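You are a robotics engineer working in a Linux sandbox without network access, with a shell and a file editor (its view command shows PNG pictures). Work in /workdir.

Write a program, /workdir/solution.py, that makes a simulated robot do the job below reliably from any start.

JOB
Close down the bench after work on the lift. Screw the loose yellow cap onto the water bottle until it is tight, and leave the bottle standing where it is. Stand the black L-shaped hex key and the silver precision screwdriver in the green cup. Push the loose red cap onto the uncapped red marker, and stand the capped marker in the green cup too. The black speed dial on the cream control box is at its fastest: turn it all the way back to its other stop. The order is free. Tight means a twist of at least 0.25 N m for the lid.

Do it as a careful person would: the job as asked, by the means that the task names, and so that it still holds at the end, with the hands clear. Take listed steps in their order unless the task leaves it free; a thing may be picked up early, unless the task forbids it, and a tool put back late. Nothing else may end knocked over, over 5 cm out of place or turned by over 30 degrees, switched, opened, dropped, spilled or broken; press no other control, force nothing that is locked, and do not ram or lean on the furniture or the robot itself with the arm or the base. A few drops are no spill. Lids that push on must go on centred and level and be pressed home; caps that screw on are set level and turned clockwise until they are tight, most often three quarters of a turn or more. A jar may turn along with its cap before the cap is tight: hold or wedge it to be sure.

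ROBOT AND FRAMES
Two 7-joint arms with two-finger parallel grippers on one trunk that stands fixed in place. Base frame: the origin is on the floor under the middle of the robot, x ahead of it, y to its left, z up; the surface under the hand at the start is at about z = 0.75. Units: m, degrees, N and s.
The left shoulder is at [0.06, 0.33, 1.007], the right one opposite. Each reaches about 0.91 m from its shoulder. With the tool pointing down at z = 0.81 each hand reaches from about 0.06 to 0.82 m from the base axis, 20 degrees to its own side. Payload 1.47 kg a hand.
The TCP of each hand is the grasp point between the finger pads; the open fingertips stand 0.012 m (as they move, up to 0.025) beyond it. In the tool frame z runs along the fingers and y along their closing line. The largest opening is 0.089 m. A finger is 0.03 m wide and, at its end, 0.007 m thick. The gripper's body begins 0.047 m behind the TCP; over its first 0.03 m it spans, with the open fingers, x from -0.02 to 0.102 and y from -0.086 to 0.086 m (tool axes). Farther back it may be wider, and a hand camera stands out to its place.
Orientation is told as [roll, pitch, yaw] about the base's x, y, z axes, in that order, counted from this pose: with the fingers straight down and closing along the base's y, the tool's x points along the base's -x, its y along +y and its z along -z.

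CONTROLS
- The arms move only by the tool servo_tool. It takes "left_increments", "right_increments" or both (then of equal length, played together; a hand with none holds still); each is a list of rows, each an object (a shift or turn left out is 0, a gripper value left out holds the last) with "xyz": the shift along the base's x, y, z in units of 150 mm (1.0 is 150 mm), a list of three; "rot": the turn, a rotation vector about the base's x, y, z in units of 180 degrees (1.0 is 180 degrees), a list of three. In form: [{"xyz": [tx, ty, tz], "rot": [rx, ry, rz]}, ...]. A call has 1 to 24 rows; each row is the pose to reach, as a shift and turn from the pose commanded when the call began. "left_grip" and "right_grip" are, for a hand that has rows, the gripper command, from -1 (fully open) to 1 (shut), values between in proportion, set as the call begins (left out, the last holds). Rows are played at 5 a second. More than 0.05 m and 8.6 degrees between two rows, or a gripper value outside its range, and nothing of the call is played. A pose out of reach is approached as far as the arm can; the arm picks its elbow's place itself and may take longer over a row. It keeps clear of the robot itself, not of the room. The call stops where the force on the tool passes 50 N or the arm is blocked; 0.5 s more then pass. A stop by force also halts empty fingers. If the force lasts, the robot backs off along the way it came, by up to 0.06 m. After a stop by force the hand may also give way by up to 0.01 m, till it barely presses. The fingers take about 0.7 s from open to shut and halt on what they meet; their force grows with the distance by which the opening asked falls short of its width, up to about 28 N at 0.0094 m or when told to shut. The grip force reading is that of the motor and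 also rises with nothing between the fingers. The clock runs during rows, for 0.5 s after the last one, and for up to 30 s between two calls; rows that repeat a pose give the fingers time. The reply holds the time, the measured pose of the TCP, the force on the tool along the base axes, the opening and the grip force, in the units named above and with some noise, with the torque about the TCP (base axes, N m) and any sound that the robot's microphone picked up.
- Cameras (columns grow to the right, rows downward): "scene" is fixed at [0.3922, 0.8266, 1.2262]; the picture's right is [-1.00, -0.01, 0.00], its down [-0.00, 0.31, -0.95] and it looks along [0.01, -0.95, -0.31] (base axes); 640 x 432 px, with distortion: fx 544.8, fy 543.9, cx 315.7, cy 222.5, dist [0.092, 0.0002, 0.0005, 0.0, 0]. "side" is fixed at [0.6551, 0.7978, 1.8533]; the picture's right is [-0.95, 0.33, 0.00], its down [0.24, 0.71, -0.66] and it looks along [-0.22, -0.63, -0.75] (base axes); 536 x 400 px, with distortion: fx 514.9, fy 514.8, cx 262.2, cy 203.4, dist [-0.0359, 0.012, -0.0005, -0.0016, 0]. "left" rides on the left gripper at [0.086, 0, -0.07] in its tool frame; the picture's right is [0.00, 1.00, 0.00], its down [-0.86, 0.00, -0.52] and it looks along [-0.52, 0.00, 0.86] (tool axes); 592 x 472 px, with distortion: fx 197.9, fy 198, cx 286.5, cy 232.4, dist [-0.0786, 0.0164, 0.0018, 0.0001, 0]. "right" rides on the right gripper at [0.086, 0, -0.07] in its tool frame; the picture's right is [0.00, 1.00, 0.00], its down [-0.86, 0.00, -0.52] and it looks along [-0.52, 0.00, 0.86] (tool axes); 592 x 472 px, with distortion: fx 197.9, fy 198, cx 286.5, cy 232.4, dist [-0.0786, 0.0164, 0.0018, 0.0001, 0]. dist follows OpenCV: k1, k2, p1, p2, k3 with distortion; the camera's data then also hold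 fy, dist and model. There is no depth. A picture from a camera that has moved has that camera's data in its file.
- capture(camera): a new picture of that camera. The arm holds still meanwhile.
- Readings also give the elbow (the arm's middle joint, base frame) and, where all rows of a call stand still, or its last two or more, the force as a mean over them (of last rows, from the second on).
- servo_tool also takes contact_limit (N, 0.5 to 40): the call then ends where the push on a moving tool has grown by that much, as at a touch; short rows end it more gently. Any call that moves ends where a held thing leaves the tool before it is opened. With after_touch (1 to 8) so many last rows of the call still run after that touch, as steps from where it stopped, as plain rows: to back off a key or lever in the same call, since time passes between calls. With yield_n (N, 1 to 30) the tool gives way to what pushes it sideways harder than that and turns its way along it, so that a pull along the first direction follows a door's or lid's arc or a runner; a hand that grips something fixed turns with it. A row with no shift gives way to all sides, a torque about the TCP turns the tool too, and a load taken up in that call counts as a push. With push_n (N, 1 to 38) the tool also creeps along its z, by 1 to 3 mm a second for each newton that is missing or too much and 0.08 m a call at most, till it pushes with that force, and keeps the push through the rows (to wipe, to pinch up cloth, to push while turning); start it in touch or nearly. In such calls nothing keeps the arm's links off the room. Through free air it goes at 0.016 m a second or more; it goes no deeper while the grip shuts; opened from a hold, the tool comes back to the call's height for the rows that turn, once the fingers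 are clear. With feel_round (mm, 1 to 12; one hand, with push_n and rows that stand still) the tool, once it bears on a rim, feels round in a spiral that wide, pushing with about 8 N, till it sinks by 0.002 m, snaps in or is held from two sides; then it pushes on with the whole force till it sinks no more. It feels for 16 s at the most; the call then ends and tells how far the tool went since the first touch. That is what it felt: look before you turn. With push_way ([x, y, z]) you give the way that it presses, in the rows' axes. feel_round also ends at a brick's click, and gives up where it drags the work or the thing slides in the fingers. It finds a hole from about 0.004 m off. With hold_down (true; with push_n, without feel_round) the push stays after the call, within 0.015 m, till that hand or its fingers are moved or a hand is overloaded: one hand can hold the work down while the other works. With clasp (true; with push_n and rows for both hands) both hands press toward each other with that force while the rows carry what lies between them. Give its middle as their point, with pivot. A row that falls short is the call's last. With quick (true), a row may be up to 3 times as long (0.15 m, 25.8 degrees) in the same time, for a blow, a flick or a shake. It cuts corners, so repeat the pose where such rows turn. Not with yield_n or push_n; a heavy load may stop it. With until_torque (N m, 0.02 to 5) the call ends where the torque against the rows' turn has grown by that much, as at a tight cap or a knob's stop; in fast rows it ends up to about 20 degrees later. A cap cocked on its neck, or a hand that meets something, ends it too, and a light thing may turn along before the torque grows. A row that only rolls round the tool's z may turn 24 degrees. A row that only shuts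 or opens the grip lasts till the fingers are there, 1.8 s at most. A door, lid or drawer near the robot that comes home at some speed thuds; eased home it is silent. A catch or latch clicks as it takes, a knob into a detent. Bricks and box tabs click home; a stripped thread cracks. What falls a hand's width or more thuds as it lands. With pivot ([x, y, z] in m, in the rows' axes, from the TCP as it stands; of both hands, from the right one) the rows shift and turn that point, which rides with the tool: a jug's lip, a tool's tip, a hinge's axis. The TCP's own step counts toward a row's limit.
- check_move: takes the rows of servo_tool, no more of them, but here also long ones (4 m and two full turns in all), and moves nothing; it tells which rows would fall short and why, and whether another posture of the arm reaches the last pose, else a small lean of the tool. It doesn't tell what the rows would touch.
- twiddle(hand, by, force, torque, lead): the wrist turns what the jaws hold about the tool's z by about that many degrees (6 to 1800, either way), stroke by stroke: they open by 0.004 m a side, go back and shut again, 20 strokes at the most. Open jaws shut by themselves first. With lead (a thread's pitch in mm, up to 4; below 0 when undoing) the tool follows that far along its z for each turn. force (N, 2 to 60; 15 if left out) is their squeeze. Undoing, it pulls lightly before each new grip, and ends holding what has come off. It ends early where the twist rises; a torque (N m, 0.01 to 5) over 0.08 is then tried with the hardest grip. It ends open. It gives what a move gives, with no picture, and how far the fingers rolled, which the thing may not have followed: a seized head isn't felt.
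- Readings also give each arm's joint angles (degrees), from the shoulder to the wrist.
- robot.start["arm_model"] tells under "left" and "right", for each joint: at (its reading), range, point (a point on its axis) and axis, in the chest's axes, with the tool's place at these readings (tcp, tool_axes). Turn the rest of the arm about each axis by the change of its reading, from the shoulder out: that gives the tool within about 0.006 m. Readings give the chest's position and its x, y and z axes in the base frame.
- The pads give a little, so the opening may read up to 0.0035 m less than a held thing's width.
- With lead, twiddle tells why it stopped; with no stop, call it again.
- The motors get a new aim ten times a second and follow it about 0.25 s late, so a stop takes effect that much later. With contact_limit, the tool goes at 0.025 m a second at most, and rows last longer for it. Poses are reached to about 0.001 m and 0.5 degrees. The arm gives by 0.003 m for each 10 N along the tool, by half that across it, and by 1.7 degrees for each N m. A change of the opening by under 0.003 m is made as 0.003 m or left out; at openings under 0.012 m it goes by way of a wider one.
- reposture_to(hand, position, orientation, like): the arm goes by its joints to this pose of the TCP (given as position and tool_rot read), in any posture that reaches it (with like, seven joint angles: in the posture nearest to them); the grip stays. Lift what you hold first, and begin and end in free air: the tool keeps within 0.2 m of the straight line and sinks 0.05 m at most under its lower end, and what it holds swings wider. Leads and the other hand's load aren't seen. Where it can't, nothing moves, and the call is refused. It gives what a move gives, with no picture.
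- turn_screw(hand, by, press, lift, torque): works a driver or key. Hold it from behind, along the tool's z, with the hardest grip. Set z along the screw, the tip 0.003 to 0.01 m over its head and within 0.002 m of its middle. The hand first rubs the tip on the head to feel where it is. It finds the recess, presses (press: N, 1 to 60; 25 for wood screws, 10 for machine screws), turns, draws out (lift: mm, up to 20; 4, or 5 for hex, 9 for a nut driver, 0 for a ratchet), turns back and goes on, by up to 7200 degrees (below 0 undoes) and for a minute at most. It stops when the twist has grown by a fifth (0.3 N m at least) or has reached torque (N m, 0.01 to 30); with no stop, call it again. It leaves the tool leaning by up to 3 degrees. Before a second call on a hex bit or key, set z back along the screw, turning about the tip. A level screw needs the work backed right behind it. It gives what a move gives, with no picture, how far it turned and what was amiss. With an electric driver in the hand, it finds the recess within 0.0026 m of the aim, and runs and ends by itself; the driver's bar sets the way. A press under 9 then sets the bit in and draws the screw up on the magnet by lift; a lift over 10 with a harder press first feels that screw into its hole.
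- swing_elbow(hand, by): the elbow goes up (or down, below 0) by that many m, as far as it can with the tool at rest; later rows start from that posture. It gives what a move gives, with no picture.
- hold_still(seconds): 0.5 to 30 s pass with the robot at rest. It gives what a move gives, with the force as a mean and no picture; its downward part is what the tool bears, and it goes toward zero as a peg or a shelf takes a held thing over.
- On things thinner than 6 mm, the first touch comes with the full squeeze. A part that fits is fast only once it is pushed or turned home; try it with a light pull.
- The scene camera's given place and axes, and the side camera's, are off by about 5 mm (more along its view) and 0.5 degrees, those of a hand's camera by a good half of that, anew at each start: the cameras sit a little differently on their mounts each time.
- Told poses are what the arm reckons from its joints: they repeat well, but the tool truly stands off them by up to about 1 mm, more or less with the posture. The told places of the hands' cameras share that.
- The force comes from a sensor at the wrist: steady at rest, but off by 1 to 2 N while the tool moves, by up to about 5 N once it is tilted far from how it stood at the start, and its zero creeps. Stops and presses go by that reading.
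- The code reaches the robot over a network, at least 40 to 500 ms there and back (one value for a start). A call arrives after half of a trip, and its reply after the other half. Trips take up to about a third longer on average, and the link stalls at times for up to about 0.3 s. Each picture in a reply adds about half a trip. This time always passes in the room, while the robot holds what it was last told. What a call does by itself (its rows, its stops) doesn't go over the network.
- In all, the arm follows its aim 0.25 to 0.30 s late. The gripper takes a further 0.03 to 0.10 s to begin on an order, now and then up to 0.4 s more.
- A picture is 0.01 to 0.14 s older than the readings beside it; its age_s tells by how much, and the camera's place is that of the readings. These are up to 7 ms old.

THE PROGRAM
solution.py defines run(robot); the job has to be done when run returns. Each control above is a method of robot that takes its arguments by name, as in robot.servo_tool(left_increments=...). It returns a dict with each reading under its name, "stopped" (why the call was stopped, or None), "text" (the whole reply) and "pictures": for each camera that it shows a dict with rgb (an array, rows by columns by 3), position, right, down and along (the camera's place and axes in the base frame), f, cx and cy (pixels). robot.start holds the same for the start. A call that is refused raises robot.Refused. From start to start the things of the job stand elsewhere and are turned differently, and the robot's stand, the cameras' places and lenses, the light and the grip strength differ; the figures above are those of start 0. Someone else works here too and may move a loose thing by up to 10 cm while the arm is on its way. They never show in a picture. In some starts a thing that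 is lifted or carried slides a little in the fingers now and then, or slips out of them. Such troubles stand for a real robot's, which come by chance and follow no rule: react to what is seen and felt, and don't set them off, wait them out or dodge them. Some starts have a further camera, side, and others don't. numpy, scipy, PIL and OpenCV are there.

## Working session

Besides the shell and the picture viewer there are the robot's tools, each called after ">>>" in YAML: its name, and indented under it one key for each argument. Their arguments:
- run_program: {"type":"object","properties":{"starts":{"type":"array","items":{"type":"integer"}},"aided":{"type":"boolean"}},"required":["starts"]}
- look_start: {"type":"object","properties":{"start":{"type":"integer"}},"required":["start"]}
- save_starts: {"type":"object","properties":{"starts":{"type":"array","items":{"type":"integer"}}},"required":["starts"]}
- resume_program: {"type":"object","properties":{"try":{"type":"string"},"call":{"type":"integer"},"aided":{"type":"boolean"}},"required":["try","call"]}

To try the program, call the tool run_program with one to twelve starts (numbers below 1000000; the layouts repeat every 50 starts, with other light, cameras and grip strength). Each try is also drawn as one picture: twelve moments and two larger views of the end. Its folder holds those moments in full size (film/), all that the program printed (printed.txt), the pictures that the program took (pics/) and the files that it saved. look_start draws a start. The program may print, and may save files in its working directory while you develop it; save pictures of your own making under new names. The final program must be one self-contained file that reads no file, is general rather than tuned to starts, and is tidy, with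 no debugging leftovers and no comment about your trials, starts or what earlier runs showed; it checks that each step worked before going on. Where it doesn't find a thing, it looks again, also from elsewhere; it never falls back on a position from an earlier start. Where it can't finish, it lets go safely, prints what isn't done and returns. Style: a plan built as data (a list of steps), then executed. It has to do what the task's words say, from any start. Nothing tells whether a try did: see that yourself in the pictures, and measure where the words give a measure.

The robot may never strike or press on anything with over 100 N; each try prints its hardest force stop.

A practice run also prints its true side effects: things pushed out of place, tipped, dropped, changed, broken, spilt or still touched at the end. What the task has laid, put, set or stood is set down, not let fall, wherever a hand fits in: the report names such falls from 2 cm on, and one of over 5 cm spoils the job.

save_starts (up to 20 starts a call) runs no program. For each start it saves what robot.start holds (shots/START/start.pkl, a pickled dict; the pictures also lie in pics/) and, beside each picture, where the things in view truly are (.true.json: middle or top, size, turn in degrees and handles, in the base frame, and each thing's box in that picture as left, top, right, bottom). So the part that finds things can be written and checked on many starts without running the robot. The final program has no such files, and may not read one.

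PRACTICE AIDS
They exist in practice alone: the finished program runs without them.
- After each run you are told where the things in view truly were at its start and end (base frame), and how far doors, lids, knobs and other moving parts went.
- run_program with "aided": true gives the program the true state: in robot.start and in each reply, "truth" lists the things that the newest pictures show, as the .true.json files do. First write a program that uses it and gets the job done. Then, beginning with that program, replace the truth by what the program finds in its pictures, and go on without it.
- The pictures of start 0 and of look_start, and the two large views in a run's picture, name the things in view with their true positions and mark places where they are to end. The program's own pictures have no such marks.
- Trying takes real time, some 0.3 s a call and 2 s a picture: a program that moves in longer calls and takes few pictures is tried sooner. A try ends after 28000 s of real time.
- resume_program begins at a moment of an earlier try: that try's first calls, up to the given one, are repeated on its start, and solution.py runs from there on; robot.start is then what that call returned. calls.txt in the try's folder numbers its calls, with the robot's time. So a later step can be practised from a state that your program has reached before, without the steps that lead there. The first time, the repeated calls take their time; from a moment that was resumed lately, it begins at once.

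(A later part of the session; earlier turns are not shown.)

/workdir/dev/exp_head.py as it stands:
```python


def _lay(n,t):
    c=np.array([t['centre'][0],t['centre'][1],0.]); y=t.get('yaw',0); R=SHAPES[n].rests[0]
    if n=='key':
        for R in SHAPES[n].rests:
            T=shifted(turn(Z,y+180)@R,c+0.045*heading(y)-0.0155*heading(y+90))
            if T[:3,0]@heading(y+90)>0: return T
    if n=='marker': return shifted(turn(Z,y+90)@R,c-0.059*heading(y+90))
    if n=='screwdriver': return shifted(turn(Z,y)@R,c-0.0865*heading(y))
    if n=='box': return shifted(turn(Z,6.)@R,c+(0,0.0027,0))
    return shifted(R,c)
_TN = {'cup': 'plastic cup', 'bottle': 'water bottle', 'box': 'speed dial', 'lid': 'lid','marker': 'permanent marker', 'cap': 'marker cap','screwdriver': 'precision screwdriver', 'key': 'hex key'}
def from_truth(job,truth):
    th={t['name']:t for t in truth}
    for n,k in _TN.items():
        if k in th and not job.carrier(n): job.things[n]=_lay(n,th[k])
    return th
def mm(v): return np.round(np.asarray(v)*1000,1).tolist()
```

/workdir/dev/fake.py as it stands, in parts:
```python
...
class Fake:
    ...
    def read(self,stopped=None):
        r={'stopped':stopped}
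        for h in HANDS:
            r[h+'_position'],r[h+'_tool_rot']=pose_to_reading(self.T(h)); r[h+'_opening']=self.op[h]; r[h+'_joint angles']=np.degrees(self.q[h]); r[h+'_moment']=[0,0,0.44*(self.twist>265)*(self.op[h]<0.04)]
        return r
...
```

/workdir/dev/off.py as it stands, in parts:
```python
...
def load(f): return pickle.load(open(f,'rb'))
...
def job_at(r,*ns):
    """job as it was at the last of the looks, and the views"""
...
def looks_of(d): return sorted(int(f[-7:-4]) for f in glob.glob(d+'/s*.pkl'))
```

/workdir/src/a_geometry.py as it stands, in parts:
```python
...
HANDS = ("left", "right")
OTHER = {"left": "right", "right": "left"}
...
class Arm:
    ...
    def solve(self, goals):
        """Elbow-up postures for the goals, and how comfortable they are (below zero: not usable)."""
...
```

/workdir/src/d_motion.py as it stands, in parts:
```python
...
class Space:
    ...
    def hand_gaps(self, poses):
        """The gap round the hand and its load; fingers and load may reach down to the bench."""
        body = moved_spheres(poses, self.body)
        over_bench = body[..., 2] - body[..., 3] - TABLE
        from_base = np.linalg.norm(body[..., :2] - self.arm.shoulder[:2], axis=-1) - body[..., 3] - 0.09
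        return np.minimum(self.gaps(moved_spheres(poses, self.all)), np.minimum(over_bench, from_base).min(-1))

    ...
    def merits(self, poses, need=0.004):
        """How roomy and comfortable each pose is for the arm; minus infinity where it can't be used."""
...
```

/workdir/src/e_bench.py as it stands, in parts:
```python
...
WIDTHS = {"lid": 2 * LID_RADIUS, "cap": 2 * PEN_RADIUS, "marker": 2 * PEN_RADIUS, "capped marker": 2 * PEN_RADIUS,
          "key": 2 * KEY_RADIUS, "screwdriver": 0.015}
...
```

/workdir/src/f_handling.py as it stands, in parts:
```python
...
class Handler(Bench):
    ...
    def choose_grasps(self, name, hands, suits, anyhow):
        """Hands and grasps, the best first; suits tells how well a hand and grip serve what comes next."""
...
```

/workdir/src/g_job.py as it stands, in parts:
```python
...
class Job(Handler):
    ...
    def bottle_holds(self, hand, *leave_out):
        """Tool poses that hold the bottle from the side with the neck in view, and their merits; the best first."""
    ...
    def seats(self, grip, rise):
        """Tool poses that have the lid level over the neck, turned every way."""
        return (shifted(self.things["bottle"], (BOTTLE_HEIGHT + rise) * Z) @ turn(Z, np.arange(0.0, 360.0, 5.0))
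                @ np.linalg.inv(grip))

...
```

```bash
cd /workdir; cat src/d_motion.py
```

```text
# ---------------------------------------------------------------- the robot's controls

def rows_of(shifts, spins):
    return [{"xyz": (shift / 0.15).tolist(), "rot": (spin / np.pi).tolist()} for shift, spin in zip(shifts, spins)]


class Rig:
    """The robot's controls and readings, in terms of poses."""

    def __init__(self, robot):
        self.robot, self.state, self.heard = robot, dict(robot.start), ""
        self.arms = {hand: Arm(robot.start, hand) for hand in HANDS}

    def call(self, name, **arguments):
        try:
            reply = getattr(self.robot, name)(**arguments)
        except self.robot.Refused as refusal:
            raise Trouble(f"{name} was refused: {refusal}") from None
        self.state.update(reply)
        self.heard += str(reply.get("heard", ""))
        return reply

    def pose(self, hand):
        return reading_to_pose(self.state[hand + "_position"], self.state[hand + "_tool_rot"])

    def joints(self, hand):
        return np.radians(self.state[hand + "_joint angles"])

    def opening(self, hand):
        return self.state[hand + "_opening"]

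    def force(self, hand):
        return np.array(self.state[hand + "_ft_force"])

    def moment(self, hand):
        return np.array(self.state[hand + "_moment"])

    def picture(self, hand):
        return self.call("capture", camera=hand)["pictures"][hand]

    def play(self, hand, path, opening=None, **options):
        """Plays the poses as rows, and tells why if it was stopped on the way."""
        if opening is not None:
            options[hand + "_grip"] = float(np.clip(1 - 2 * opening / FULL_OPEN, -1, 1))
        base = self.pose(hand)
        for first in range(0, len(path), 24):
            poses = path[first:first + 24]
            options[hand + "_increments"] = rows_of(*difference(base, poses))
            stopped = self.call("servo_tool", **options)["stopped"]
            if stopped:
                return stopped
            base = poses[-1]
        return ""

    def gets_through(self, hand, path):
        """Whether the robot itself finds that the arm can follow the path."""
        shifts, spins = difference(self.pose(hand), path)
        for k in range(1, len(path)):
            spins[k] += 2 * np.pi * unit(spins[k]) * np.round((spins[k - 1] - spins[k]) @ unit(spins[k]) / (2 * np.pi))
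        picks = np.linspace(len(path) - 1, 0, min(len(path), 24)).astype(int)[::-1]
        reply = self.call("check_move", **{hand + "_increments": rows_of(shifts[picks], spins[picks])})
        return hand + " hand would fall short" not in reply

    def reposture(self, hand, T, posture):
        """Swings the arm into the posture; False if the robot finds no way there."""
        position, orientation = pose_to_reading(T)
        try:
            return not self.call("reposture_to", hand=hand, position=position, orientation=orientation,
                                 like=np.degrees(posture).tolist())["stopped"]
        except Trouble:
            return False

    def spheres(self, hand):
        """Spheres that fill the arm and its hand."""
        return np.concatenate([moved_spheres(self.pose(hand), gripper_spheres(self.opening(hand))),
                               self.arms[hand].link_spheres(self.joints(hand)[None])[0]])


# ---------------------------------------------------------------- keeping clear

ALOFT = 1.15            # from this height of the TCP on, an arm may swing freely over all that is on the bench


def skin(spheres, count=120):
    """Points all over the spheres; one without a radius is a point."""
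    height = np.linspace(-1, 1, count)[:, None]
    ball = heading(137.508 * np.arange(count)) * np.sqrt(1 - height ** 2) + height * Z
    thick = spheres[spheres[:, 3] > 0]
    skins = thick[:, None, :3] + thick[:, None, 3:] * ball
    return np.concatenate([spheres[spheres[:, 3] == 0, :3], skins.reshape(-1, 3)])


def least_gap(first, second):
    """The least gap between two sets of spheres, for each pair of stacked sets."""
    distance = np.linalg.norm(first[..., :, None, :3] - second[..., None, :, :3], axis=-1)
    return (distance - first[..., :, None, 3] - second[..., None, :, 3]).min((-1, -2))


class Space:
    """What one arm has to keep clear of, with its fingers at some opening and maybe a load between them."""

    def __init__(self, arm, obstacles, opening, load=None):
        self.arm, self.tree = arm, cKDTree(obstacles, balanced_tree=False)
        self.hand = gripper_spheres(opening)
        self.body = self.hand[self.hand[:, 3] > 0.01]
        self.all = self.hand if load is None else np.concatenate([self.hand, load])

    def gaps(self, spheres):
        distance = self.tree.query(spheres[..., :3], distance_upper_bound=0.12)[0]
        return np.minimum(distance - spheres[..., 3], 0.04).min(-1)

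    def hand_gaps(self, poses):
        """The gap round the hand and its load; fingers and load may reach down to the bench."""
        body = moved_spheres(poses, self.body)
        over_bench = body[..., 2] - body[..., 3] - TABLE
        from_base = np.linalg.norm(body[..., :2] - self.arm.shoulder[:2], axis=-1) - body[..., 3] - 0.09
        return np.minimum(self.gaps(moved_spheres(poses, self.all)), np.minimum(over_bench, from_base).min(-1))

    def link_gaps(self, postures):
        links = self.arm.link_spheres(postures)
        return np.minimum(self.gaps(links), (links[..., 2] - links[..., 3]).min(-1) - TABLE)

    def lowest(self, poses):
        spheres = moved_spheres(poses, self.all)
        return (spheres[..., 2] - spheres[..., 3]).min(-1)

    def merits(self, poses, need=0.004):
        """How roomy and comfortable each pose is for the arm; minus infinity where it can't be used."""
        merits, gaps = np.full(len(poses), -np.inf), self.hand_gaps(poses)
        free = np.flatnonzero(gaps > need)
        if len(free):
            postures, comfort = self.arm.solve(poses[free])
            usable = (comfort > 0) & (self.link_gaps(postures) > 0.015)
            merits[free[usable]] = (120 * np.minimum(gaps[free], 0.014) + 3 * np.minimum(comfort, 0.35))[usable]
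        return merits

    def is_free(self, path, need):
        fine = [between(A, B, 0.012, 4.0) for A, B in zip(path, path[1:])]
        return self.hand_gaps(np.concatenate([path, *fine])).min() >= need

    def passage(self, posture, *paths):
        """The arm's postures along the paths, or None if it would not get through or its links would touch."""
        postures = self.arm.follow(posture, np.concatenate(paths))
        need = min(0.01, self.link_gaps(posture[None])[0] - 0.003)
        return postures if postures is not None and self.link_gaps(postures).min() > need else None

    def joint_path(self, start, end):
        """Rows that take the arm evenly by its joints from one posture to another."""
        poses = self.arm.forward(np.linspace(start, end, 300))[0]
        shift, spin = difference(poses[:-1], poses[1:])
        length = np.cumsum(np.maximum(np.linalg.norm(shift, axis=1) / 0.04, np.linalg.norm(spin, axis=1) / 0.125))
        marks = np.linspace(0, length[-1], 2 + int(length[-1]))[1:]
        return poses[1 + np.minimum(np.searchsorted(length, marks), len(length) - 1)]

    def route(self, start, posture, goal, onward, most_drift):
        """Rows up, across and down to the goal, from where the arm can go onward; None if there are none.

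        The servo lets the elbow drift round on the way; it may end that far (radians) from its top.
        """
        def raised(T, level, pull):
            rise = max(0.0, level - self.lowest(T))
            return shifted(T, rise * Z + min(pull, rise) * unit((self.arm.shoulder - T[:3, 3]) * (1, 1, 0)))

        ends = self.hand_gaps(np.array([start, goal]))
        needs, floor = np.minimum(ends - 0.002, 0.004), min(self.lowest(start), self.lowest(goal)) - 0.01
        across = 0.02 if len(self.all) == len(self.hand) else 0.03
        for level, pull in [(0.0, 0.0), *itertools.product((0.82, 0.9, 1.0, 1.06, 1.14), (0.0, 0.1))]:
            up, over = raised(start, level, pull), raised(goal, level, pull)
            rise, fall = between(start, up), between(over, goal)
            if not (self.is_free(np.array([start, up]), needs[0]) and self.is_free(np.array([over, goal]), needs[1])):
                continue
            risen, (wanted, comfort) = self.arm.follow(posture, rise), self.arm.solve(over[None])
            if risen is None or comfort[0] < -0.1:
                continue
            short = np.linalg.norm(difference(up, over)[0]) < 0.04
            need = min(across, self.hand_gaps(np.array([up, over])).min() - 0.002) if short else across
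            for middle in (between(up, over), self.joint_path(risen[-1], wanted[0])):
                if self.lowest(middle).min() < floor or not self.is_free(np.array([up, *middle]), max(need, 0.002)):
                    continue
                path = np.array([*rise, up, *middle, over, *fall, goal])
                postures = self.passage(posture, path, onward)
                arrived = None if postures is None else postures[len(path) - 1]
                if arrived is not None and self.arm.comfort(arrived) > -0.03 and abs(arrived[2]) < most_drift:
                    return path
        return None

    def way_aloft(self, T, posture):
        """Rows from T to where the arm may swing freely, and its posture there; None if there are none."""
        need, inward = min(self.hand_gaps(T) - 0.002, 0.004), (self.arm.shoulder - T[:3, 3]) * (1, 1, 0)
        height = ALOFT + max(0.0, np.linalg.norm(self.all[len(self.hand):, :3], axis=1).max(initial=0.0) - 0.11)
        upright = Rotation.align_vectors([-Z], [T[:3, 2]])[0].as_rotvec()
        for first, pull, part in itertools.product((0.08, 0.2, 0.02), (0.0, 0.5, 1.0), (0.0, 0.5, 1.0)):
            low = shifted(T, first * Z)
            place = low[:3, 3] + pull * (inward - 0.4 * unit(inward)) + max(0.0, height - low[2, 3]) * Z
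            high = pose(place, Rotation.from_rotvec(part * upright).as_matrix() @ T[:3, :3])
            path = np.array([T, *between(T, low), *between(low, high)])
            if self.is_free(path, need) and self.is_free(between(low, high)[-2:], 0.035):
                postures = self.passage(posture, path)
                if postures is not None:
                    return path, postures[-1]
        return None

    def detour(self, start, posture, goal, onward):
        """Rows aloft, a posture to swing into there, and rows from it down to the goal; None if there are none."""
        wanted, comfort = self.arm.solve(goal[None])
        if comfort[0] > -0.03 and self.passage(wanted[0], goal[None], onward) is not None:
            down = self.way_aloft(goal, wanted[0])
            up = down and self.way_aloft(start, posture)
            if up:
                return up[0], down[1], down[0][::-1]
        return None


def best_first(merits, count):
    order = np.argsort(-merits)[:count]
    return order[np.isfinite(merits[order])]


def straddle(point, camera_side, lean, roll, opening, gap):
    """Tool poses with the fingers astride a level bar through the point, their lowest corner at the height gap.

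    The bar runs toward camera_side; the fingers lean along it and roll round it.
    """
    camera_side, lean, roll = np.broadcast_arrays(camera_side, lean, roll)
    upright = turn(Z, camera_side) @ turn(X, roll)
    T = upright @ tool((0, 0, 0), 0.0, lean)
    anchor = np.stack([-0.015 * np.clip(lean / 15, -1, 1), 0 * lean, 0 * lean + fingertip(opening)], -1)
    T = shifted(T, point - (T[..., :3, :3] @ anchor[..., None])[..., 0])
    lowest = apply(T, finger_corners(opening))[..., 2].min(-1)
    return shifted(T, upright[..., :3, 2] * ((gap - lowest) / upright[..., 2, 2])[..., None])
```

```bash
cd /workdir; cat > dev/t1.py <<'E'
exec(open('dev/off.py').read())
r='022_start7'
last=None
for n in looks_of('runs/'+r):
    d=load(f'runs/{r}/s%03d.pkl'%n); t=d['truth'].get('water bottle')
    if t and t['centre']!=last: print(n,d['state']['t'],t['centre'],t.get('tilt'),d['state']['left_position'],d['state']['left_elbow'],d['state']['left_joint angles']); last=t['centre']
job,v=job_at(r,20)
print({k:mm(T[:3,3]) for k,T in job.things.items()})
job,v=job_at(r,26)
print({k:mm(T[:3,3]) for k,T in job.things.items()})
for h in HANDS: print(h,job.bottle_holds(h,'lid',OTHER[h])[1])
for hand in HANDS:
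    holder=OTHER[hand]
    space = job.space(hand, ["lid", holder], WIDTHS["lid"])
    ch=job.choose_grasps('lid',[hand],None,False); print(hand,len(ch))
    for h,g in ch[:6]:
        grip=np.linalg.inv(g)@job.things['lid']; s=job.seats(grip,0.0)
        print(space.merits(s).max(), space.hand_gaps(s).max(), space.arm.solve(s)[1].max())
E
python dev/t1.py
```

```text
4 9.8 [0.464, -0.097, 0.856] 0 [0.4197, 0.3002, 1.0499] [-0.0021, 0.3648, 1.296] [20.2, -23.6, -12.7, 125.7, -5.0, 77.5, 89.3]
373 700.5 [0.43, 0.031, 0.782] 90 [0.4374, 0.1261, 0.8197] [0.1379, 0.297, 1.2918] [13.9, 6.4, 14.5, 136.6, -2.8, 37.1, 125.7]
377 707.2 [0.381, 0.018, 0.782] 90 [0.4371, 0.1267, 0.8497] [0.1181, 0.3019, 1.2981] [14.0, 2.4, 14.4, 135.4, -1.0, 42.3, 124.3]
{'cup': [499.4, 283.5, 750.0], 'box': [692.9, 96.8, 750.0], 'bottle': [878.5, 480.7, 750.0], 'marker': [339.3, 99.7, 759.0], 'lid': [601.3, -100.5, 750.0], 'cap': [320.1, 261.1, 750.0], 'screwdriver': [389.5, -65.3, 758.5]}
{'cup': [499.4, 283.5, 750.0], 'box': [692.9, 96.8, 750.0], 'bottle': [878.5, 480.7, 750.0], 'marker': [339.3, 99.7, 759.0], 'lid': [601.3, -100.5, 750.0], 'cap': [320.1, 261.1, 750.0], 'screwdriver': [389.5, -65.3, 758.5], 'key': [445.0, 226.9, 752.8]}
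left []
right []
left 14
-inf 0.007452204428225179 -1.0
-inf 0.007285599235840135 -1.0
-inf 0.007478183489442655 -1.0
-inf 0.007496593793638374 -1.0
-inf 0.007306009671139557 -1.0
-inf 0.007393823374904267 -1.0
right 14
-inf 0.007347043381302323 -1.0
-inf 0.00749875929247226 -1.0
-inf 0.007379130749852245 -1.0
-inf 0.0072935711891140955 -1.0
-inf 0.0073445143366957675 -1.0
-inf 0.007363554794808945 -1.0
```

```bash
cd /workdir; cat src/c_vision.py
```

```text
# ---------------------------------------------------------------- pictures

BENCH = (0.2, 0.92, -0.62, 0.62)        # the part of the bench that is searched: x from, to, y from, to
WOOD = np.array([1.1, 1.0, 0.78])       # the hue of the bench top, to which each picture is balanced
GREY_CUES = ("pale", "label", "steel", "clutter")
NOISE = 0.6                             # of a cue in one pixel, allowing for the errors that neighbours share


def ramp(value, zero, one):
    return np.clip((value - zero) / (one - zero), 0.0, 1.0).astype(np.float32)


def through_lens(picture, points):
    """Pixels of points that are given in the camera's own axes."""
    depth = np.maximum(points[..., 2], 0.005)
    x, y = np.clip(points[..., 0] / depth, -3, 3), np.clip(points[..., 1] / depth, -3, 3)
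    k1, k2, p1, p2, k3 = picture.get("dist", np.zeros(5))
    r2 = x * x + y * y
    radial = 1 + r2 * (k1 + r2 * (k2 + r2 * k3))
    u = x * radial + 2 * p1 * x * y + p2 * (r2 + 2 * x * x)
    v = y * radial + p1 * (r2 + 2 * y * y) + 2 * p2 * x * y
    fx, fy = picture["f"], picture.get("fy", picture["f"])
    return np.stack([fx * u + picture["cx"] - 0.5, fy * v + picture["cy"] - 0.5], -1)


def told_camera(picture):
    return frame(picture["position"], picture["along"], picture["right"])


def sample(image, pixels):
    return ndimage.map_coordinates(image, [pixels[..., 1], pixels[..., 0]], order=1)


def paint(canvas, pixels, value):
    hull = cv2.convexHull(np.round(np.clip(pixels, -4000, 4000) * 16).astype(np.int32))
    cv2.fillConvexPoly(canvas, hull, value, shift=4)


# Edges of a finger's outline: from, to (x, y outward of the pad, z from the tip) and which way is outside.
FINGER_EDGES = np.array([[(0.009, 0.0007, 0), (-0.009, 0.0007, 0), (0, -1, 1)],
                         [(-0.0157, 0.0007, -0.006), (-0.0157, 0.0007, -0.028), (-1, -1, 0)],
                         [(0.016, 0.007, -0.004), (0.016, 0.007, -0.010), (0, 1, 0)],
                         [(0.016, 0.008, -0.021), (0.016, 0.008, -0.032), (0, 1, 0)],
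                         [(0.014, 0.0037, 0), (0.014, 0.0057, 0), (0, 0, 1)]])


def find_mount(pictures, mount, opening):
    """Corrects a hand camera's place in the tool frame by where its pictures show the open fingers."""
    start, end, outward = np.swapaxes(FINGER_EDGES, 0, 1)
    edge = np.linspace(start, end, 8) + (0, opening / 2, fingertip(opening))
    points, along, outward = (np.concatenate([a, a * (1, -1, 1)]).reshape(-1, 3)
                              for a in np.broadcast_arrays(edge, unit(end - start), outward))

    def pixels(shift, nudge=0.0):
        return through_lens(pictures[0], (points + nudge - mount[:3, 3] - shift[..., None, :]) @ mount[:3, :3])

    zero = np.zeros(3)
    normal = unit(pixels(zero, 1e-4 * along) - pixels(zero))[:, ::-1] * (1, -1)
    normal *= np.sign(np.sum(normal * (pixels(zero, 1e-4 * outward) - pixels(zero)), 1))[:, None]
    grey = np.max([picture["rgb"].mean(2) for picture in pictures], 0)
    shifts = np.array(list(itertools.product(np.arange(-0.01, 0.0101, 0.001), repeat=3)))
    tried = pixels(shifts)
    contrast = sample(np.sqrt(grey), tried + 1.5 * normal) - sample(np.sqrt(grey), tried - 1.5 * normal)
    shift = shifts[contrast.sum(1).argmax()]
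    across = np.arange(-3, 3.01, 0.25)
    for _ in range(2):
        profile = sample(grey, pixels(shift)[:, None] + across[:, None] * normal[:, None])
        dark, light = profile[:, :3].mean(1, keepdims=True), profile[:, -3:].mean(1, keepdims=True)
        covered = np.clip((light - profile) / np.maximum(light - dark, 1), 0, 1).sum(1, keepdims=True)
        found = pixels(shift) + (across[0] + 0.25 * (covered - 0.5)) * normal
        sharp = (light - dark)[:, 0] > 30
        shift = least_squares(lambda s: np.r_[np.sum((pixels(s) - found) * normal, 1) * sharp / 0.3, s / 0.004],
                              shift, loss="soft_l1", x_scale=1e-3).x
    return shifted(mount, shift)


def gripper_outlines(opening):
    """Convex pieces, in the tool frame, that cover what the hand hides from its own camera."""
    tip, half = fingertip(opening), opening / 2
    sections = [[(0.0, tip), (0.0085, tip), (0.0085, tip - 0.04), (0.0, tip - 0.04)],
                [(0.008, tip - 0.011), (0.0125, tip - 0.011), (0.0125, tip - 0.04), (0.008, tip - 0.04)],
                [(-0.003, tip - 0.04), (0.015, tip - 0.036), (0.043, tip - 0.06), (0.06 - half, -0.09),
                 (0.01 - half, -0.055)]]
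    pieces = [np.array([(x, s * (half + y), z) for x in (-width, width) for y, z in section])
              for s in (-1, 1) for section, width in zip(sections, (0.016, 0.01, 0.0155))]
    return pieces + [np.array([(x, s * 0.053, z) for s in (-1, 1) for x, z in
                               ((-0.02, -0.046), (0.023, -0.046), (0.034, -0.08), (0.04, -0.11), (-0.02, -0.11))])]


class View:
    """One picture with its camera's pose, its colour cues and the pixels in which they can be trusted."""

    def __init__(self, picture, camera, wood=WOOD, other_arm=()):
        self.picture, self.camera, self.inverse = picture, camera, np.linalg.inv(camera)
        self.rgb = picture["rgb"].astype(np.float32)
        self.unique, self.seen, self.backed = np.ones((3,) + self.rgb.shape[:2], np.uint8)
        self.wood, self.other_arm, self.maps = wood, other_arm, None

    def project(self, points):
        return through_lens(self.picture, points @ self.inverse[:3, :3].T + self.inverse[:3, 3])

    def depth(self, points):
        return (points - self.camera[:3, 3]) @ self.camera[:3, 2]

    def cover(self, pieces):
        mask = np.zeros_like(self.seen)
        for piece in pieces:
            if self.depth(piece).max() > 0.01:
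                paint(mask, self.project(piece), 1)
        return mask

    def hiding(self, alike=(), before=(), behind=()):
        """A copy of this view that allows for pieces like the thing sought, before it or behind it.

        A colour counts even where it may be hidden, but its absence does not; what is behind spoils only grey cues.
        """
        view = copy.copy(self)
        alike, before, behind = (1 - cv2.dilate(self.cover(pieces), np.ones((5, 5), np.uint8))
                                 for pieces in (alike, before, behind))
        view.unique, view.seen, view.backed = self.unique & alike, self.seen & alike & before, self.backed & behind
        return view

    def back_with(self, top):
        """Notes where the bench top, a convex outline, is the background: grey things stand out only there."""
        picture, (rows, columns) = self.picture, self.seen.shape
        pixels = np.stack(np.meshgrid(np.arange(2.0, columns, 4), np.arange(2.0, rows, 4)), -1)
        lens = np.array([[picture["f"], 0, picture["cx"]], [0, picture.get("fy", picture["f"]), picture["cy"]], Z])
        rays = cv2.undistortPoints(pixels.reshape(-1, 1, 2), lens, np.array(picture.get("dist", np.zeros(5)), float))
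        rays = np.pad(rays[:, 0], ((0, 0), (0, 1)), constant_values=1.0) @ self.camera[:3, :3].T
        spots = self.camera[:3, 3] + rays * ((TABLE - self.camera[2, 3]) / np.minimum(rays[:, 2:], -1e-6))
        backed = lies_within(top, spots, 0.006).reshape(pixels.shape[:2]).astype(np.uint8)
        self.backed = cv2.resize(backed, (columns, rows), interpolation=cv2.INTER_NEAREST)

    def trusted(self, cue):
        if cue in GREY_CUES:
            return (self.seen & self.backed).astype(np.float32)
        return (self.seen | self.unique & (self.cues()[cue] > 0.6) if cue else self.seen).astype(np.float32)

    def at_points(self, cue, points):
        """The cue, or with None the colour, where a grid of points is seen, and how far it is trusted there."""
        pixels = self.project(points).astype(np.float32)
        trusted = cv2.remap(self.trusted(cue), pixels, None, cv2.INTER_LINEAR) * (self.depth(points) > 0.02)
        return cv2.remap(self.cues()[cue] if cue else self.rgb, pixels, None, cv2.INTER_LINEAR), trusted

    def wood_colour(self):
        """The hue of the bench top in this picture, or the one given if little of the bench is seen."""
        colours, seen = self.at_points(None, level_grid((0.33, 0.8, -0.45, 0.5), TABLE, 0.008))
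        r, g, b = colours[seen > 0.9].T + 1
        woody = (r > g) & (g > b) & (r < 1.35 * g) & (b > 0.5 * g) & (r > 1.15 * b) & (g > 50) & (r < 252)
        if woody.sum() > 150:
            return np.array([np.median(r[woody] / g[woody]), 1.0, np.median(b[woody] / g[woody])])
        return self.wood

    def cues(self):
        """For each colour cue, how surely each pixel has it."""
        if self.maps is None:
            self.wood = self.wood_colour()
            r, g, b = np.moveaxis(self.rgb / (self.wood / WOOD).astype(np.float32), 2, 0)
            maps = {"red": ramp((r - g - abs(g - b)) / (r + 15), 0.08, 0.45),
                    "yellow": ramp((b + 8) / (np.minimum(r, g) + 8), 0.72, 0.48) * ramp(r / (g + 1), 0.85, 1.0),
                    "green": ramp((g - np.maximum(r, b)) / (g + 12), 0.04, 0.24),
                    "blue": ramp((b - r) / (b + 25), 0.15, 0.35) * ramp(b / (g + 1), 1.0, 1.15)}
            maps["yellow"] *= ramp(g / (r + 1), 0.5, 0.62)
            plain = 1 - np.max(list(maps.values()), 0)
            glare = ramp(self.rgb[..., 0], 244, 252)
            grey = ramp((b + 6) / (r + 6), 0.79, 0.91) * plain
            woody = np.minimum(plain, 1 - grey * (1 - glare)) * self.seen * (g > 45) + 1e-4
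            light = (g + 1) / (cv2.blur(woody * (g + 1), (41, 41)) / cv2.blur(woody, (41, 41)))
            dark = np.maximum(ramp(light, 0.86, 0.52), ramp(g, 45, 25)) * plain
            maps["pale"] = grey * ramp(light, 0.45, 0.7) * (1 - glare * ramp(self.rgb[..., 2], 250, 238))
            maps["label"] = np.maximum(maps["pale"], maps["green"])
            maps["steel"] = np.maximum(grey * (1 - glare), dark)
            maps["clutter"] = np.max([maps["steel"], maps["pale"], 1 - plain], 0)
            self.maps = maps
        return self.maps


def level_grid(region, height, step):
    x, y = np.meshgrid(np.arange(region[0], region[1], step), np.arange(region[2], region[3], step))
    return np.stack([x, y, np.full_like(x, height)], -1)


def lies_within(outline, points, margin):
    """Which points lie, seen from above, inside a convex counterclockwise outline by that margin."""
    inward = unit(np.roll(outline, -1, 0) - outline)[:, ::-1] * (-1, 1)
    return (points[..., :2] @ inward.T - np.sum(outline * inward, 1)).min(-1) > margin


def pieces_of(name, T):
    return [apply(T, part.outline) for part in SHAPES[name].parts]


# ---------------------------------------------------------------- finding things

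class Patch:
    """The bit of a view round a thing, in which drawings of the thing are compared with the cues."""
    FINE = 4

    def __init__(self, view, shape, T, blur):
        self.view, self.shape, self.blur = view, shape, blur
        points = apply(T, np.concatenate([part.outline for part in shape.parts if part.cue]))
        pixels = view.project(points)
        self.step = int(np.sqrt(np.prod(np.minimum(np.ptp(pixels, axis=0), 400)) / 9000)) + 1
        margin = (3 * blur + 4) * self.step
        self.low = np.maximum(pixels.min(0) - margin, 0).astype(int)
        self.size = ((np.minimum(pixels.max(0) + margin, view.seen.shape[::-1]) - self.low) // self.step).astype(int)
        self.pixel = self.step * view.depth(points.mean(0)) / view.picture["f"]
        self.usable = self.size.min() > 6 and view.depth(points).min() > 0.015
        if self.usable:
            seen = np.array([self.cut(view.trusted(cue)) for cue in shape.cues])
            self.seen, drawn = seen * (1 - self.draw(T, ["clear"])), self.draw(T, shape.cues)
            reach = np.ones((2 * int(2 * blur + 2) + 1,) * 2, np.uint8)
            self.near = np.array([cv2.dilate((layer > 0).astype(np.uint8), reach) > 0 for layer in drawn])
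            self.cues = self.smooth([self.cut(view.cues()[cue]) for cue in shape.cues])
            whole = [sum(cv2.contourArea(cv2.convexHull(view.project(apply(T, part.outline)).astype(np.float32)))
                         for part in shape.parts if part.cue == cue) for cue in shape.cues]
            self.shares = np.minimum((drawn * seen).sum((1, 2)) * self.step ** 2 / np.maximum(whole, 1.0), 1.0)
            self.share = self.shares.mean()
            self.usable = self.share > 0.12

    def cut(self, image):
        (u, v), (w, h) = self.low, self.size * self.step
        return cv2.resize(image[v:v + h, u:u + w], tuple(self.size), interpolation=cv2.INTER_AREA)

    def smooth(self, layers):
        return np.array([cv2.GaussianBlur(layer, (0, 0), self.blur) for layer in layers * self.seen]) * self.near

    def draw(self, T, cues):
        canvas = np.zeros(self.size[::-1] * self.FINE, np.uint8)
        parts = [part for part in self.shape.parts if part.cue in cues]
        eye = at(np.linalg.inv(T), self.view.camera[:3, 3])
        for part in sorted(parts, key=lambda part: -np.linalg.norm(part.outline.mean(0) - eye)):
            pixels = self.view.project(apply(T, part.outline))
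            paint(canvas, (pixels - self.low + 0.5) * self.FINE / self.step - 0.5, cues.index(part.cue) + 1)
        return np.array([cv2.resize((canvas == k + 1).astype(np.float32), tuple(self.size),
                                    interpolation=cv2.INTER_AREA) for k in range(len(cues))])

    def misfit(self, T):
        return (self.smooth(self.draw(T, self.shape.cues)) - self.cues)[self.near]

    def slack(self, T):
        """How the misfit changes with the likely errors of each cue's spread and strength."""
        drawn = self.draw(T, self.shape.cues)
        spread = np.hypot(*np.gradient(drawn, axis=(1, 2))) * (0.7 / self.step + 0.0007 / self.pixel)
        alone = np.eye(len(drawn))[:, :, None, None]
        return np.stack([self.smooth(change)[self.near] for change in (*(alone * spread), *(alone * 0.2 * drawn))], 1)

    def overlaps(self, T):
        """For each cue, what drawing and picture have in common over their union, a pixel's shift allowed."""
        drawn = self.smooth(self.draw(T, self.shape.cues))
        tried = np.array([np.roll(drawn, shift, (1, 2)) for shift in itertools.product((-1, 0, 1), repeat=2)])
        return (np.minimum(tried, self.cues).sum((2, 3)) / (np.maximum(tried, self.cues).sum((2, 3)) + 1e-6)).max(0)


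def patches_of(shape, T, views, blur):
    return [patch for patch in (Patch(view, shape, T, blur) for view in views) if patch.usable]


def best_views(shape, T, views, count=3):
    """Those of the views that show most of the thing, and from nearest."""
    def worth(patch):
        return patch.share ** 2 / np.linalg.norm(patch.view.camera[:3, 3] - at(T, shape.middle))
    return [patch.view for patch in sorted(patches_of(shape, T, views, 0.9), key=worth, reverse=True)[:count]]


def match_of(shape, T, views, blur=0.9):
    """How well the views show the cues of the thing at this pose: 1 is perfect; a hidden cue tells nothing."""
    shares, overlaps = np.full(len(shape.cues), 1e-6), np.zeros(len(shape.cues))
    for patch in patches_of(shape, T, views, blur):
        shares, overlaps = shares + patch.shares, overlaps + patch.shares * patch.overlaps(T)
    hidden = np.maximum(0.25 - shares, 0.0)
    return float(np.exp(np.log((overlaps + hidden * 0.6 * shape.least_match) / (shares + hidden) + 1e-3).mean()))


def is_there(shape, T, views, least):
    """Whether one of the views has the thing's place in plain sight, and its cues there."""
    return any(patch.shares.min() > 0.5 and patch.overlaps(T).min() > least
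               for patch in patches_of(shape, T, views, 1.6))


def refine(shape, T, views, shifts, spins=(), about=None, blurs=(3.0, 1.6, 0.8)):
    """Fits a pose to the views. The shifts and spins (round about) are the errors that it is likely to have.

    Besides, each view may see the thing shifted by the error of its own camera.
    """
    about = shape.middle if about is None else about
    centre, lever = at(T, about), np.linalg.norm(shape.outline - about, axis=1).max()
    twists = block_diag(np.reshape(shifts, (-1, 3)), np.reshape(spins, (-1, 3)))
    count, amounts, seeing = len(twists), np.zeros(len(twists) + 3 * len(views)), []
    for k, view in enumerate(views):
        sight = centre - view.camera[:3, 3]
        axes, distance = frame(centre, sight, view.camera[:3, 0])[:3, :3].T, np.linalg.norm(sight)
        across = np.hypot(0.7 * distance / view.picture["f"], 0.0005)
        effects = np.pad(twists, ((0, 3 * len(views)), (0, 0)))
        effects[count + 3 * k:count + 3 * k + 3, :3] = axes * [[across], [across], [0.002]]
        probes = block_diag(axes * [[1], [1], [distance / lever]], unit(np.reshape(spins, (-1, 3))) / lever)
        seeing.append((view, effects, probes))

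    def moved(twist):
        return pose(centre + twist[:3], Rotation.from_rotvec(twist[3:]).as_matrix()) @ pose(-centre) @ T

    def judge(tried):
        misfit = np.concatenate([patch.misfit(moved(tried @ effects)) for patch, effects in patches]) / NOISE
        excused = slack.T @ misfit
        return misfit, misfit @ misfit - excused @ excuse @ excused + tried @ tried

    for blur in blurs:
        patches, slopes, slacks, in_pixels = [], [], [], []
        for view, effects, probes in seeing:
            twist = amounts @ effects
            patch = Patch(view, shape, moved(twist), blur)
            if patch.usable:
                patches.append((patch, effects))
                in_pixels.append(effects @ np.linalg.pinv(patch.pixel * probes))
                changes = [patch.misfit(moved(twist + half)) - patch.misfit(moved(twist - half))
                           for half in 0.5 * patch.pixel * probes]
                slopes.append((in_pixels[-1] @ changes).T / NOISE)
                slacks.append(patch.slack(moved(twist)) / NOISE)
        if not patches:
            break
        slack = block_diag(*slacks)
        J = np.hstack([np.vstack(slopes), slack])
        excuse, solver = (np.linalg.inv(M.T @ M + np.eye(M.shape[1])) for M in (slack, J))
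        (misfit, cost), stride = judge(amounts), 2 * blur
        for _ in range(7):
            step = -(solver @ (J.T @ misfit + np.pad(amounts, (0, slack.shape[1]))))[:len(amounts)]
            pixels = np.abs(step @ np.hstack(in_pixels)).max() + 1e-9
            tried = amounts + step * min(1.0, stride / pixels)
            new_misfit, new_cost = judge(tried)
            if new_cost < cost:
                amounts, misfit, cost = tried, new_misfit, new_cost
            else:
                stride = min(stride, pixels) / 3
            if min(stride, pixels) < 0.05 * blur:
                break
    return moved(amounts[:count] @ twists)


def guesses(shape, rest, views, region, count):
    """Likely poses in the region, from plans of the cues that are searched with plans of the thing."""
    step = 0.0025
    centred = shifted(rest, -at(rest, shape.middle) * (1, 1, 0))
    half = int(np.linalg.norm(apply(centred, shape.outline)[:, :2], axis=1).max() / step) + 5
    poses = turn(Z, np.arange(0, 360, 7.5 if shape.has_heading(rest) else 360)) @ centred
    scores = 1.0
    for cue in shape.cues:
        outlines = [part.outline for part in shape.parts if part.cue == cue]
        grid = level_grid(region, apply(rest, np.concatenate(outlines))[:, 2].mean(), step)
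        values, trusted = np.swapaxes([view.at_points(cue, grid) for view in views], 0, 1)
        plan = cv2.GaussianBlur((values * trusted).sum(0) / np.maximum(trusted.sum(0), 0.7), (0, 0), 0.8)
        layers = []
        for T in poses:
            inside = np.zeros((2 * half + 1,) * 2, np.uint8)
            for outline in outlines:
                paint(inside, apply(T, outline)[:, :2] / step + half, 1)
            around = cv2.dilate(inside, np.ones((9, 9), np.uint8)) - cv2.dilate(inside, np.ones((3, 3), np.uint8))
            kernel = (inside / inside.sum() - around / around.sum()).astype(np.float32)
            layers.append(cv2.filter2D(plan, -1, kernel, borderType=cv2.BORDER_CONSTANT))
        scores = scores * np.maximum(layers, 0.0)
    best, found = scores.max(0), []
    while len(found) < count and best.max() > 0.03 ** len(shape.cues):
        row, column = np.unravel_index(best.argmax(), best.shape)
        found.append(shifted(poses[scores[:, row, column].argmax()], grid[row, column] * (1, 1, 0)))
        cv2.circle(best, (int(column), int(row)), 12, 0.0, -1)
    return found


def settle_on_bench(shape, T, views):
    """The resting pose near T that fits the views best, and its match."""
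    views = best_views(shape, T, views)
    T = refine(shape, T, views, (0.02 * X, 0.02 * Y), [0.3 * Z] * shape.has_heading(T))
    match = match_of(shape, T, views)
    return T, min(match, 1.8 * match_of(shape.telltale, T, views)) if shape.telltale else match


def end_for_end(shape, T):
    return turned(T, at(T, shape.spheres[:, :3].mean(0)), T[:3, 0] if abs(T[2, 2]) > 0.9 else Z, 180.0)


def search(name, views, top, earlier, region=BENCH, last=None):
    """The pose at which the thing rests on the bench top, or None. Its last pose and an upright one are favoured.

    What the earlier views show as well was there when the thing was not, and only resembles it.
    """
    shape = SHAPES[name]
    fits = [] if last is None else [(*settle_on_bench(shape, last, views), 0.06)]
    for rest in shape.rests if not fits or fits[0][1] < 0.7 else []:
        starts = [T for T in guesses(shape, rest, views, region, 8) if lies_within(top, at(T, shape.middle), 0.0)]
        starts.sort(key=lambda T: -match_of(shape, T, best_views(shape, T, views), 1.5))
        fits += [(*settle_on_bench(shape, T, views), 0.0) for T in starts[:4 - len(shape.rests)]]
    fits = [fit for fit in fits if fit[2] or not is_there(shape, fit[0], earlier, 0.45 * fit[1])]
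    T, match, _ = max(fits, key=lambda fit: fit[1] + fit[2] - 0.1 * shape.has_heading(fit[0]), default=(None, 0.0, 0.0))
    if match > 0.3 and shape.round and shape.has_heading(T):
        other, other_match = settle_on_bench(shape, end_for_end(shape, T), views)
        if other_match > match + 0.03 * (last is not None):
            T, match = other, other_match
    return T if match >= shape.least_match else None


def hollowness(view, T, height, radius):
    """How much darker the middle of a round thing's end is than its rim."""
    rings = heading(np.arange(0.0, 360.0, 10.0)) * radius * np.array([0.2, 0.45, 0.78, 0.84, 0.9])[:, None, None]
    light = sample(view.rgb[..., 0], view.project(apply(T, rings + height * Z)))
    return 1 - np.median(light[:2]) / (np.median(light[2:].max(0)) + 1)


def seen_aside(view, T, stretch, radius, aside):
    """How far toward aside the view shows a red stretch of a round thing from its axis; None if it is not plain."""
    across, shifts = np.arange(-0.018, 0.018, 0.0002), np.arange(-0.005, 0.005, 0.00005)
    grid = apply(T, np.linspace(*stretch, 8)[:, None] * Z)[:, None] + across[:, None] * aside
    slope = ndimage.gaussian_filter1d(view.at_points("red", grid)[0].mean(0), 4.0, order=1)
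    rise, fall = np.interp(shifts - radius, across, slope), -np.interp(shifts + radius, across, slope)
    best = (rise + fall).argmax()
    return shifts[best] if min(rise[best], fall[best]) > 0.02 else None


def cup_evidence(view, cup):
    """For each pixel, how much speaks for something not red, and for something red, standing in the cup."""
    cues, wall = view.cues(), SHAPES["cup"].outline
    whole, mouth = view.cover([apply(cup, wall * (1.1, 1.1, 1))]), view.cover([apply(cup, wall[wall[:, 2] > 0] * 0.96)])
    green = cv2.GaussianBlur(view.rgb / (view.wood / WOOD).astype(np.float32), (0, 0), 0.7) @ np.float32([-0.5, 1, -0.5])
    green = np.maximum(green, 0) + 2
    around = cv2.morphologyEx(green, cv2.MORPH_CLOSE, cv2.getStructuringElement(cv2.MORPH_ELLIPSE, (15, 15)))
    thing = np.where(mouth, np.maximum(ramp(green / around, 0.88, 0.6), 1 - cues["green"]), cues["clutter"])
    trusted = view.seen & (mouth | (1 - whole) & view.backed)
    thing = thing * (1 - cv2.dilate(cues["red"], np.ones((5, 5))))
    return np.array([(1.35 * thing - 0.35) * trusted, (2 * cues["red"] - 1) * view.seen])


def explained(shape, poses, view, evidence):
    """For each pose of a thing in the cup, the sum of the evidence under its drawing, and the sum of its size."""
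    parts = sorted(shape.parts, key=lambda part: at(poses[0], part.outline.mean(0))[2])
    outlines = [view.project(apply(poses, part.outline[::3])) for part in parts]
    corners = np.concatenate(outlines, 1).reshape(-1, 2)
    (u, v), (right, bottom) = np.clip([corners.min(0), corners.max(0) + 2], 0, view.seen.shape[::-1]).astype(int)
    layers, sums = evidence[:, v:bottom, u:right], []
    for pieces in zip(*outlines):
        canvas = np.zeros(layers.shape[1:], np.uint8)
        for part, piece in zip(parts, pieces):
            paint(canvas, piece - (u, v), 1 + (part.cue == "red"))
        under = np.concatenate([layers[0][canvas == 1], layers[1][canvas == 2]])
        sums.append((under.sum(), abs(under).sum()))
    return np.array(sums).T


def find_bench_top(views):
    """The convex outline of the bare wood that the views show."""
    grid = level_grid((0.1, 1.2, -1.0, 1.0), TABLE, 0.005)
    clutter, trusted = np.swapaxes([view.at_points("clutter", grid) for view in views], 0, 1)
    wood = (np.sum(np.where(clutter < 0.3, 1, -2) * (trusted > 0.9), 0) > 0).astype(np.uint8)
    labels, count = ndimage.label(cv2.morphologyEx(wood, cv2.MORPH_OPEN, np.ones((7, 7), np.uint8)))
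    largest = labels == 1 + np.bincount(labels.ravel(), minlength=2)[1:].argmax()
    hull = cv2.convexHull(grid[largest][:, :2].astype(np.float32))
    return cv2.approxPolyDP(hull, 0.004, True)[:, 0].astype(float)


def find_clutter(views):
    """Points that fill whatever else stands on the bench: the places through which no view sees bare wood."""
    grid = level_grid(BENCH, TABLE, 0.006)
    tops = np.zeros(grid.shape[:2], np.float32)
    for height in np.arange(0.0, 0.22, 0.008):
        clutter, trusted = np.swapaxes([view.at_points("clutter", grid + height * Z) for view in views], 0, 1)
        solid = ((trusted > 0.9).sum(0) >= 3) & (np.where(trusted > 0.9, clutter, 1.0).min(0) > 0.45)
        tops[cv2.morphologyEx(solid.astype(np.uint8), cv2.MORPH_OPEN, np.ones((2, 2), np.uint8)) > 0] = height
    tops = cv2.dilate(tops, np.ones((3, 3), np.uint8))
    return np.concatenate([grid[tops >= height] + height * Z for height in np.arange(0.0155, 0.22, 0.008)])


def fence_of(top):
    """Points over the left and right ends of the bare bench top, beyond which anything may stand."""
    feet = np.concatenate([np.linspace(a, b, 2 + int(np.linalg.norm(b - a) / 0.012))
                           for a, b in zip(top, np.roll(top, -1, 0)) if abs(b - a)[0] > 0.5 * abs(b - a)[1]])
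    feet = np.pad(feet[(abs(feet[:, 1]) > 0.5) & (feet[:, 0] < BENCH[1])], ((0, 0), (0, 1)))
    return np.concatenate([feet + (TABLE + height) * Z for height in np.arange(0.0, 0.25, 0.012)])


def dial_angle(box, view):
    """Where the dial's white pointer stands, in degrees from the middle of its swing."""
    along, across = np.meshgrid(np.linspace(0.004, 0.011, 8), (-0.0027, -0.0005, 0.0005, 0.0027))
    strip = np.stack([along, across, np.full_like(along, DIAL_TOP)], -1).reshape(-1, 3)
    angles = np.arange(-50.0, 50.5, 1.0)
    nudges = np.pad(list(itertools.product(np.arange(-0.0012, 0.0013, 0.0003), repeat=2)), ((0, 0), (0, 1)))
    points = apply(box @ pose(nudges)[:, None] @ turn(Z, angles), strip)
    light = sample(view.rgb.mean(2) * view.seen, view.project(points)).reshape(points.shape[:2] + along.shape)
    contrast = (light[:, :, 1:3].mean(2) - light[:, :, ::3].max(2)).mean(-1)
    contrast = (contrast * np.exp(-np.sum(nudges ** 2, 1) / 0.003 ** 2)[:, None]).max(0)
    return angles[contrast.argmax()] if contrast.max() > 12 else None
```

```bash
cd /workdir; cat src/b_shapes.py; cd runs/022_start7; python -c "
import cv2,numpy as np
ims=[cv2.resize(cv2.imread('o%03d.jpg'%n),None,fx=.45,fy=.45,interpolation=cv2.INTER_AREA) for n in (0,900,4,8,11,14,17,20)]+[None]
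ims[-1]=ims[0]*0
cv2.imwrite('../../dev/m.png',np.vstack([np.hstack(ims[k:k+3]) for k in (0,3,6)]))"
```

```text
# ---------------------------------------------------------------- what the things look like

@dataclass
class Part:
    """A convex piece of a thing: its colour cue, the points of its outline and spheres that fill it."""
    cue: str
    outline: np.ndarray
    spheres: np.ndarray


def drum(cue, low, high, radius, top_radius=None, place=np.eye(4), hollow=False):
    top_radius = radius if top_radius is None else top_radius
    circle = heading(np.arange(0.0, 360.0, 15.0 if radius < 0.02 else 7.5))
    rings = np.linspace((low, radius), (high, top_radius), 2 + int((high - low) / 0.005))
    wall = circle * rings[:, None, 1:] + Z * rings[:, None, :1]
    if hollow:
        spheres = np.pad(wall.reshape(-1, 3), ((0, 0), (0, 1)))
    elif radius < 0.01:
        inset = np.minimum(rings[:, 1] * 0.8, (high - low) / 2)
        spheres = np.pad(np.stack([np.clip(rings[:, 0], low + inset, high - inset), rings[:, 1]], 1), ((0, 0), (2, 0)))
    else:
        spheres = np.pad(np.concatenate([wall[:, ::2] * (k, k, 1) for k in (0.3, 0.65, 1.0)], 1).reshape(-1, 3),
                         ((0, 0), (0, 1)))
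    return Part(cue, apply(place, wall[[0, -1]].reshape(-1, 3)), moved_spheres(place, spheres))


def block(cue, xs, ys, zs):
    lattice = [np.linspace(a, b, 2 + int((b - a) / 0.007)) for a, b in (xs, ys, zs)]
    return Part(cue, np.array(list(itertools.product(xs, ys, zs))), np.array(list(itertools.product(*lattice, [0.0]))))


@dataclass
class Shape:
    """A thing in its own frame, z along its axis. Parts without a cue are solid but are not compared."""
    parts: list
    rests: list                 # the poses in which it can rest on the bench at the origin
    least_match: float = 0.5
    round: bool = True
    telltale: object = None     # a small piece of it without which it is something else

    def __post_init__(self):
        self.outline = np.concatenate([part.outline for part in self.parts])
        self.spheres = np.concatenate([part.spheres for part in self.parts])
        self.middle = (self.outline.min(0) + self.outline.max(0)) / 2
        self.cues = sorted({part.cue for part in self.parts} - {"", "clear"})

    def has_heading(self, T):
        return not self.round or bool(abs(T[2, 2]) < 0.9)


def lying(radius, side=Y):
    return frame((0, 0, TABLE + radius), X, side)


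UPRIGHT = pose((0, 0, TABLE))
CUP_HEIGHT, CUP_FLOOR, CUP_FOOT, CUP_RIM = 0.1, 0.003, 0.027, 0.0365
BOTTLE_RADIUS, BOTTLE_HEIGHT = 0.032, 0.213
LID_RADIUS, LID_HEIGHT, LID_LOOSE, LID_TIGHT = 0.016, 0.013, 0.2065, 0.2035
PEN_RADIUS, NECK_RADIUS, BARREL_END, NECK_END, MARKER_LENGTH, CAP_LENGTH = 0.009, 0.006, 0.089, 0.108, 0.118, 0.046
KEY_LENGTH, KEY_ARM, KEY_RADIUS = 0.0925, 0.0335, 0.0028
DRIVER_LENGTH, DRIVER_RADIUS = 0.166, 0.0083
PANEL, KEY_TOP, DIAL_TOP, DIAL_WIDTH, DIAL_SWING = 0.045, 0.0535, 0.065, 0.007, 35.0

BARREL = [drum("red", 0.0, 0.009, PEN_RADIUS), drum("pale", 0.009, 0.059, PEN_RADIUS),
          drum("red", 0.059, 0.064, PEN_RADIUS), drum("pale", 0.064, BARREL_END, PEN_RADIUS)]
NIB = [drum("red", BARREL_END, NECK_END, NECK_RADIUS), drum("red", NECK_END, MARKER_LENGTH, 0.0018)]
BOTTLE = [drum("", 0.0, 0.135, BOTTLE_RADIUS), drum("", 0.135, 0.196, BOTTLE_RADIUS, 0.013),
          drum("label", 0.02, 0.145, BOTTLE_RADIUS - 0.002)]
NECK = [drum("yellow", 0.1976, 0.2018, 0.0152), drum("clear", 0.2018, BOTTLE_HEIGHT, 0.0135)]
DRIVER = [drum("steel", 0.0, 0.005, 0.0045, 0.008), drum("steel", 0.005, 0.0555, DRIVER_RADIUS),
          drum("steel", 0.0555, 0.0645, 0.0077), drum("steel", 0.0645, 0.1215, 0.0075, 0.0062),
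          drum("steel", 0.1215, 0.1385, 0.0055, 0.0022), drum("steel", 0.1385, DRIVER_LENGTH, 0.0011)]
STOP_BUTTON = pose((0.0598, 0, 0))

SHAPES = {
    "cup": Shape([drum("green", 0.0, CUP_HEIGHT, CUP_FOOT, CUP_RIM, hollow=True)], [UPRIGHT], 0.5),
    "bottle": Shape(BOTTLE + NECK, [UPRIGHT], 0.22),
    "neck": Shape(NECK, [UPRIGHT], 0.45),
    "closed bottle": Shape(BOTTLE + [drum("yellow", 0.198, LID_TIGHT + LID_HEIGHT, LID_RADIUS)], [UPRIGHT], 0.4),
    "box": Shape([block("", (-0.02, 0.103), (-0.028, 0.148), (0.0, PANEL)),
                  block("", (-0.001, 0.027), (0.113, 0.128), (PANEL, 0.056)),
                  block("", (0.023, 0.041), (0.033, 0.051), (PANEL, KEY_TOP)),
                  block("yellow", (-0.0063, 0.0117), (0.033, 0.051), (PANEL, KEY_TOP)),
                  block("blue", (-0.0063, 0.0117), (0.0666, 0.0846), (PANEL, KEY_TOP)),
                  block("green", (0.023, 0.041), (0.0666, 0.0846), (PANEL, KEY_TOP)),
                  drum("yellow", PANEL - 0.0005, PANEL, 0.0225, place=STOP_BUTTON),
                  drum("red", PANEL, 0.065, 0.0075, place=STOP_BUTTON),
                  drum("red", 0.065, 0.075, 0.0175, 0.016, place=STOP_BUTTON),
                  drum("", 0.075, 0.082, 0.016, 0.01, place=STOP_BUTTON)], [UPRIGHT], 0.35, round=False),
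    "lid": Shape([drum("yellow", 0.0, 0.0105, 0.0157), drum("yellow", 0.0105, LID_HEIGHT, 0.0157, 0.0138)],
                 [UPRIGHT, lying(LID_RADIUS)]),
    "cap": Shape([drum("red", 0.0, CAP_LENGTH, PEN_RADIUS)], [UPRIGHT, lying(PEN_RADIUS)]),
    "marker": Shape(BARREL + NIB, [lying(PEN_RADIUS)], 0.42),
    "capped marker": Shape(BARREL + [drum("red", BARREL_END, BARREL_END + CAP_LENGTH, PEN_RADIUS)],
                           [lying(PEN_RADIUS)], 0.42),
    "key": Shape([drum("steel", 0.003, KEY_LENGTH, KEY_RADIUS),
                  drum("steel", 0.003, KEY_ARM, KEY_RADIUS, place=turn(Y, 90.0))],
                 [lying(KEY_RADIUS), lying(KEY_RADIUS, -Y)], 0.55, round=False,
                 telltale=Shape([drum("clear", -0.005, KEY_LENGTH, 0.007),
                                 drum("steel", 0.007, KEY_ARM, KEY_RADIUS, place=turn(Y, 90.0))], [])),
    "screwdriver": Shape(DRIVER, [lying(0.0085)], 0.58),
}
```

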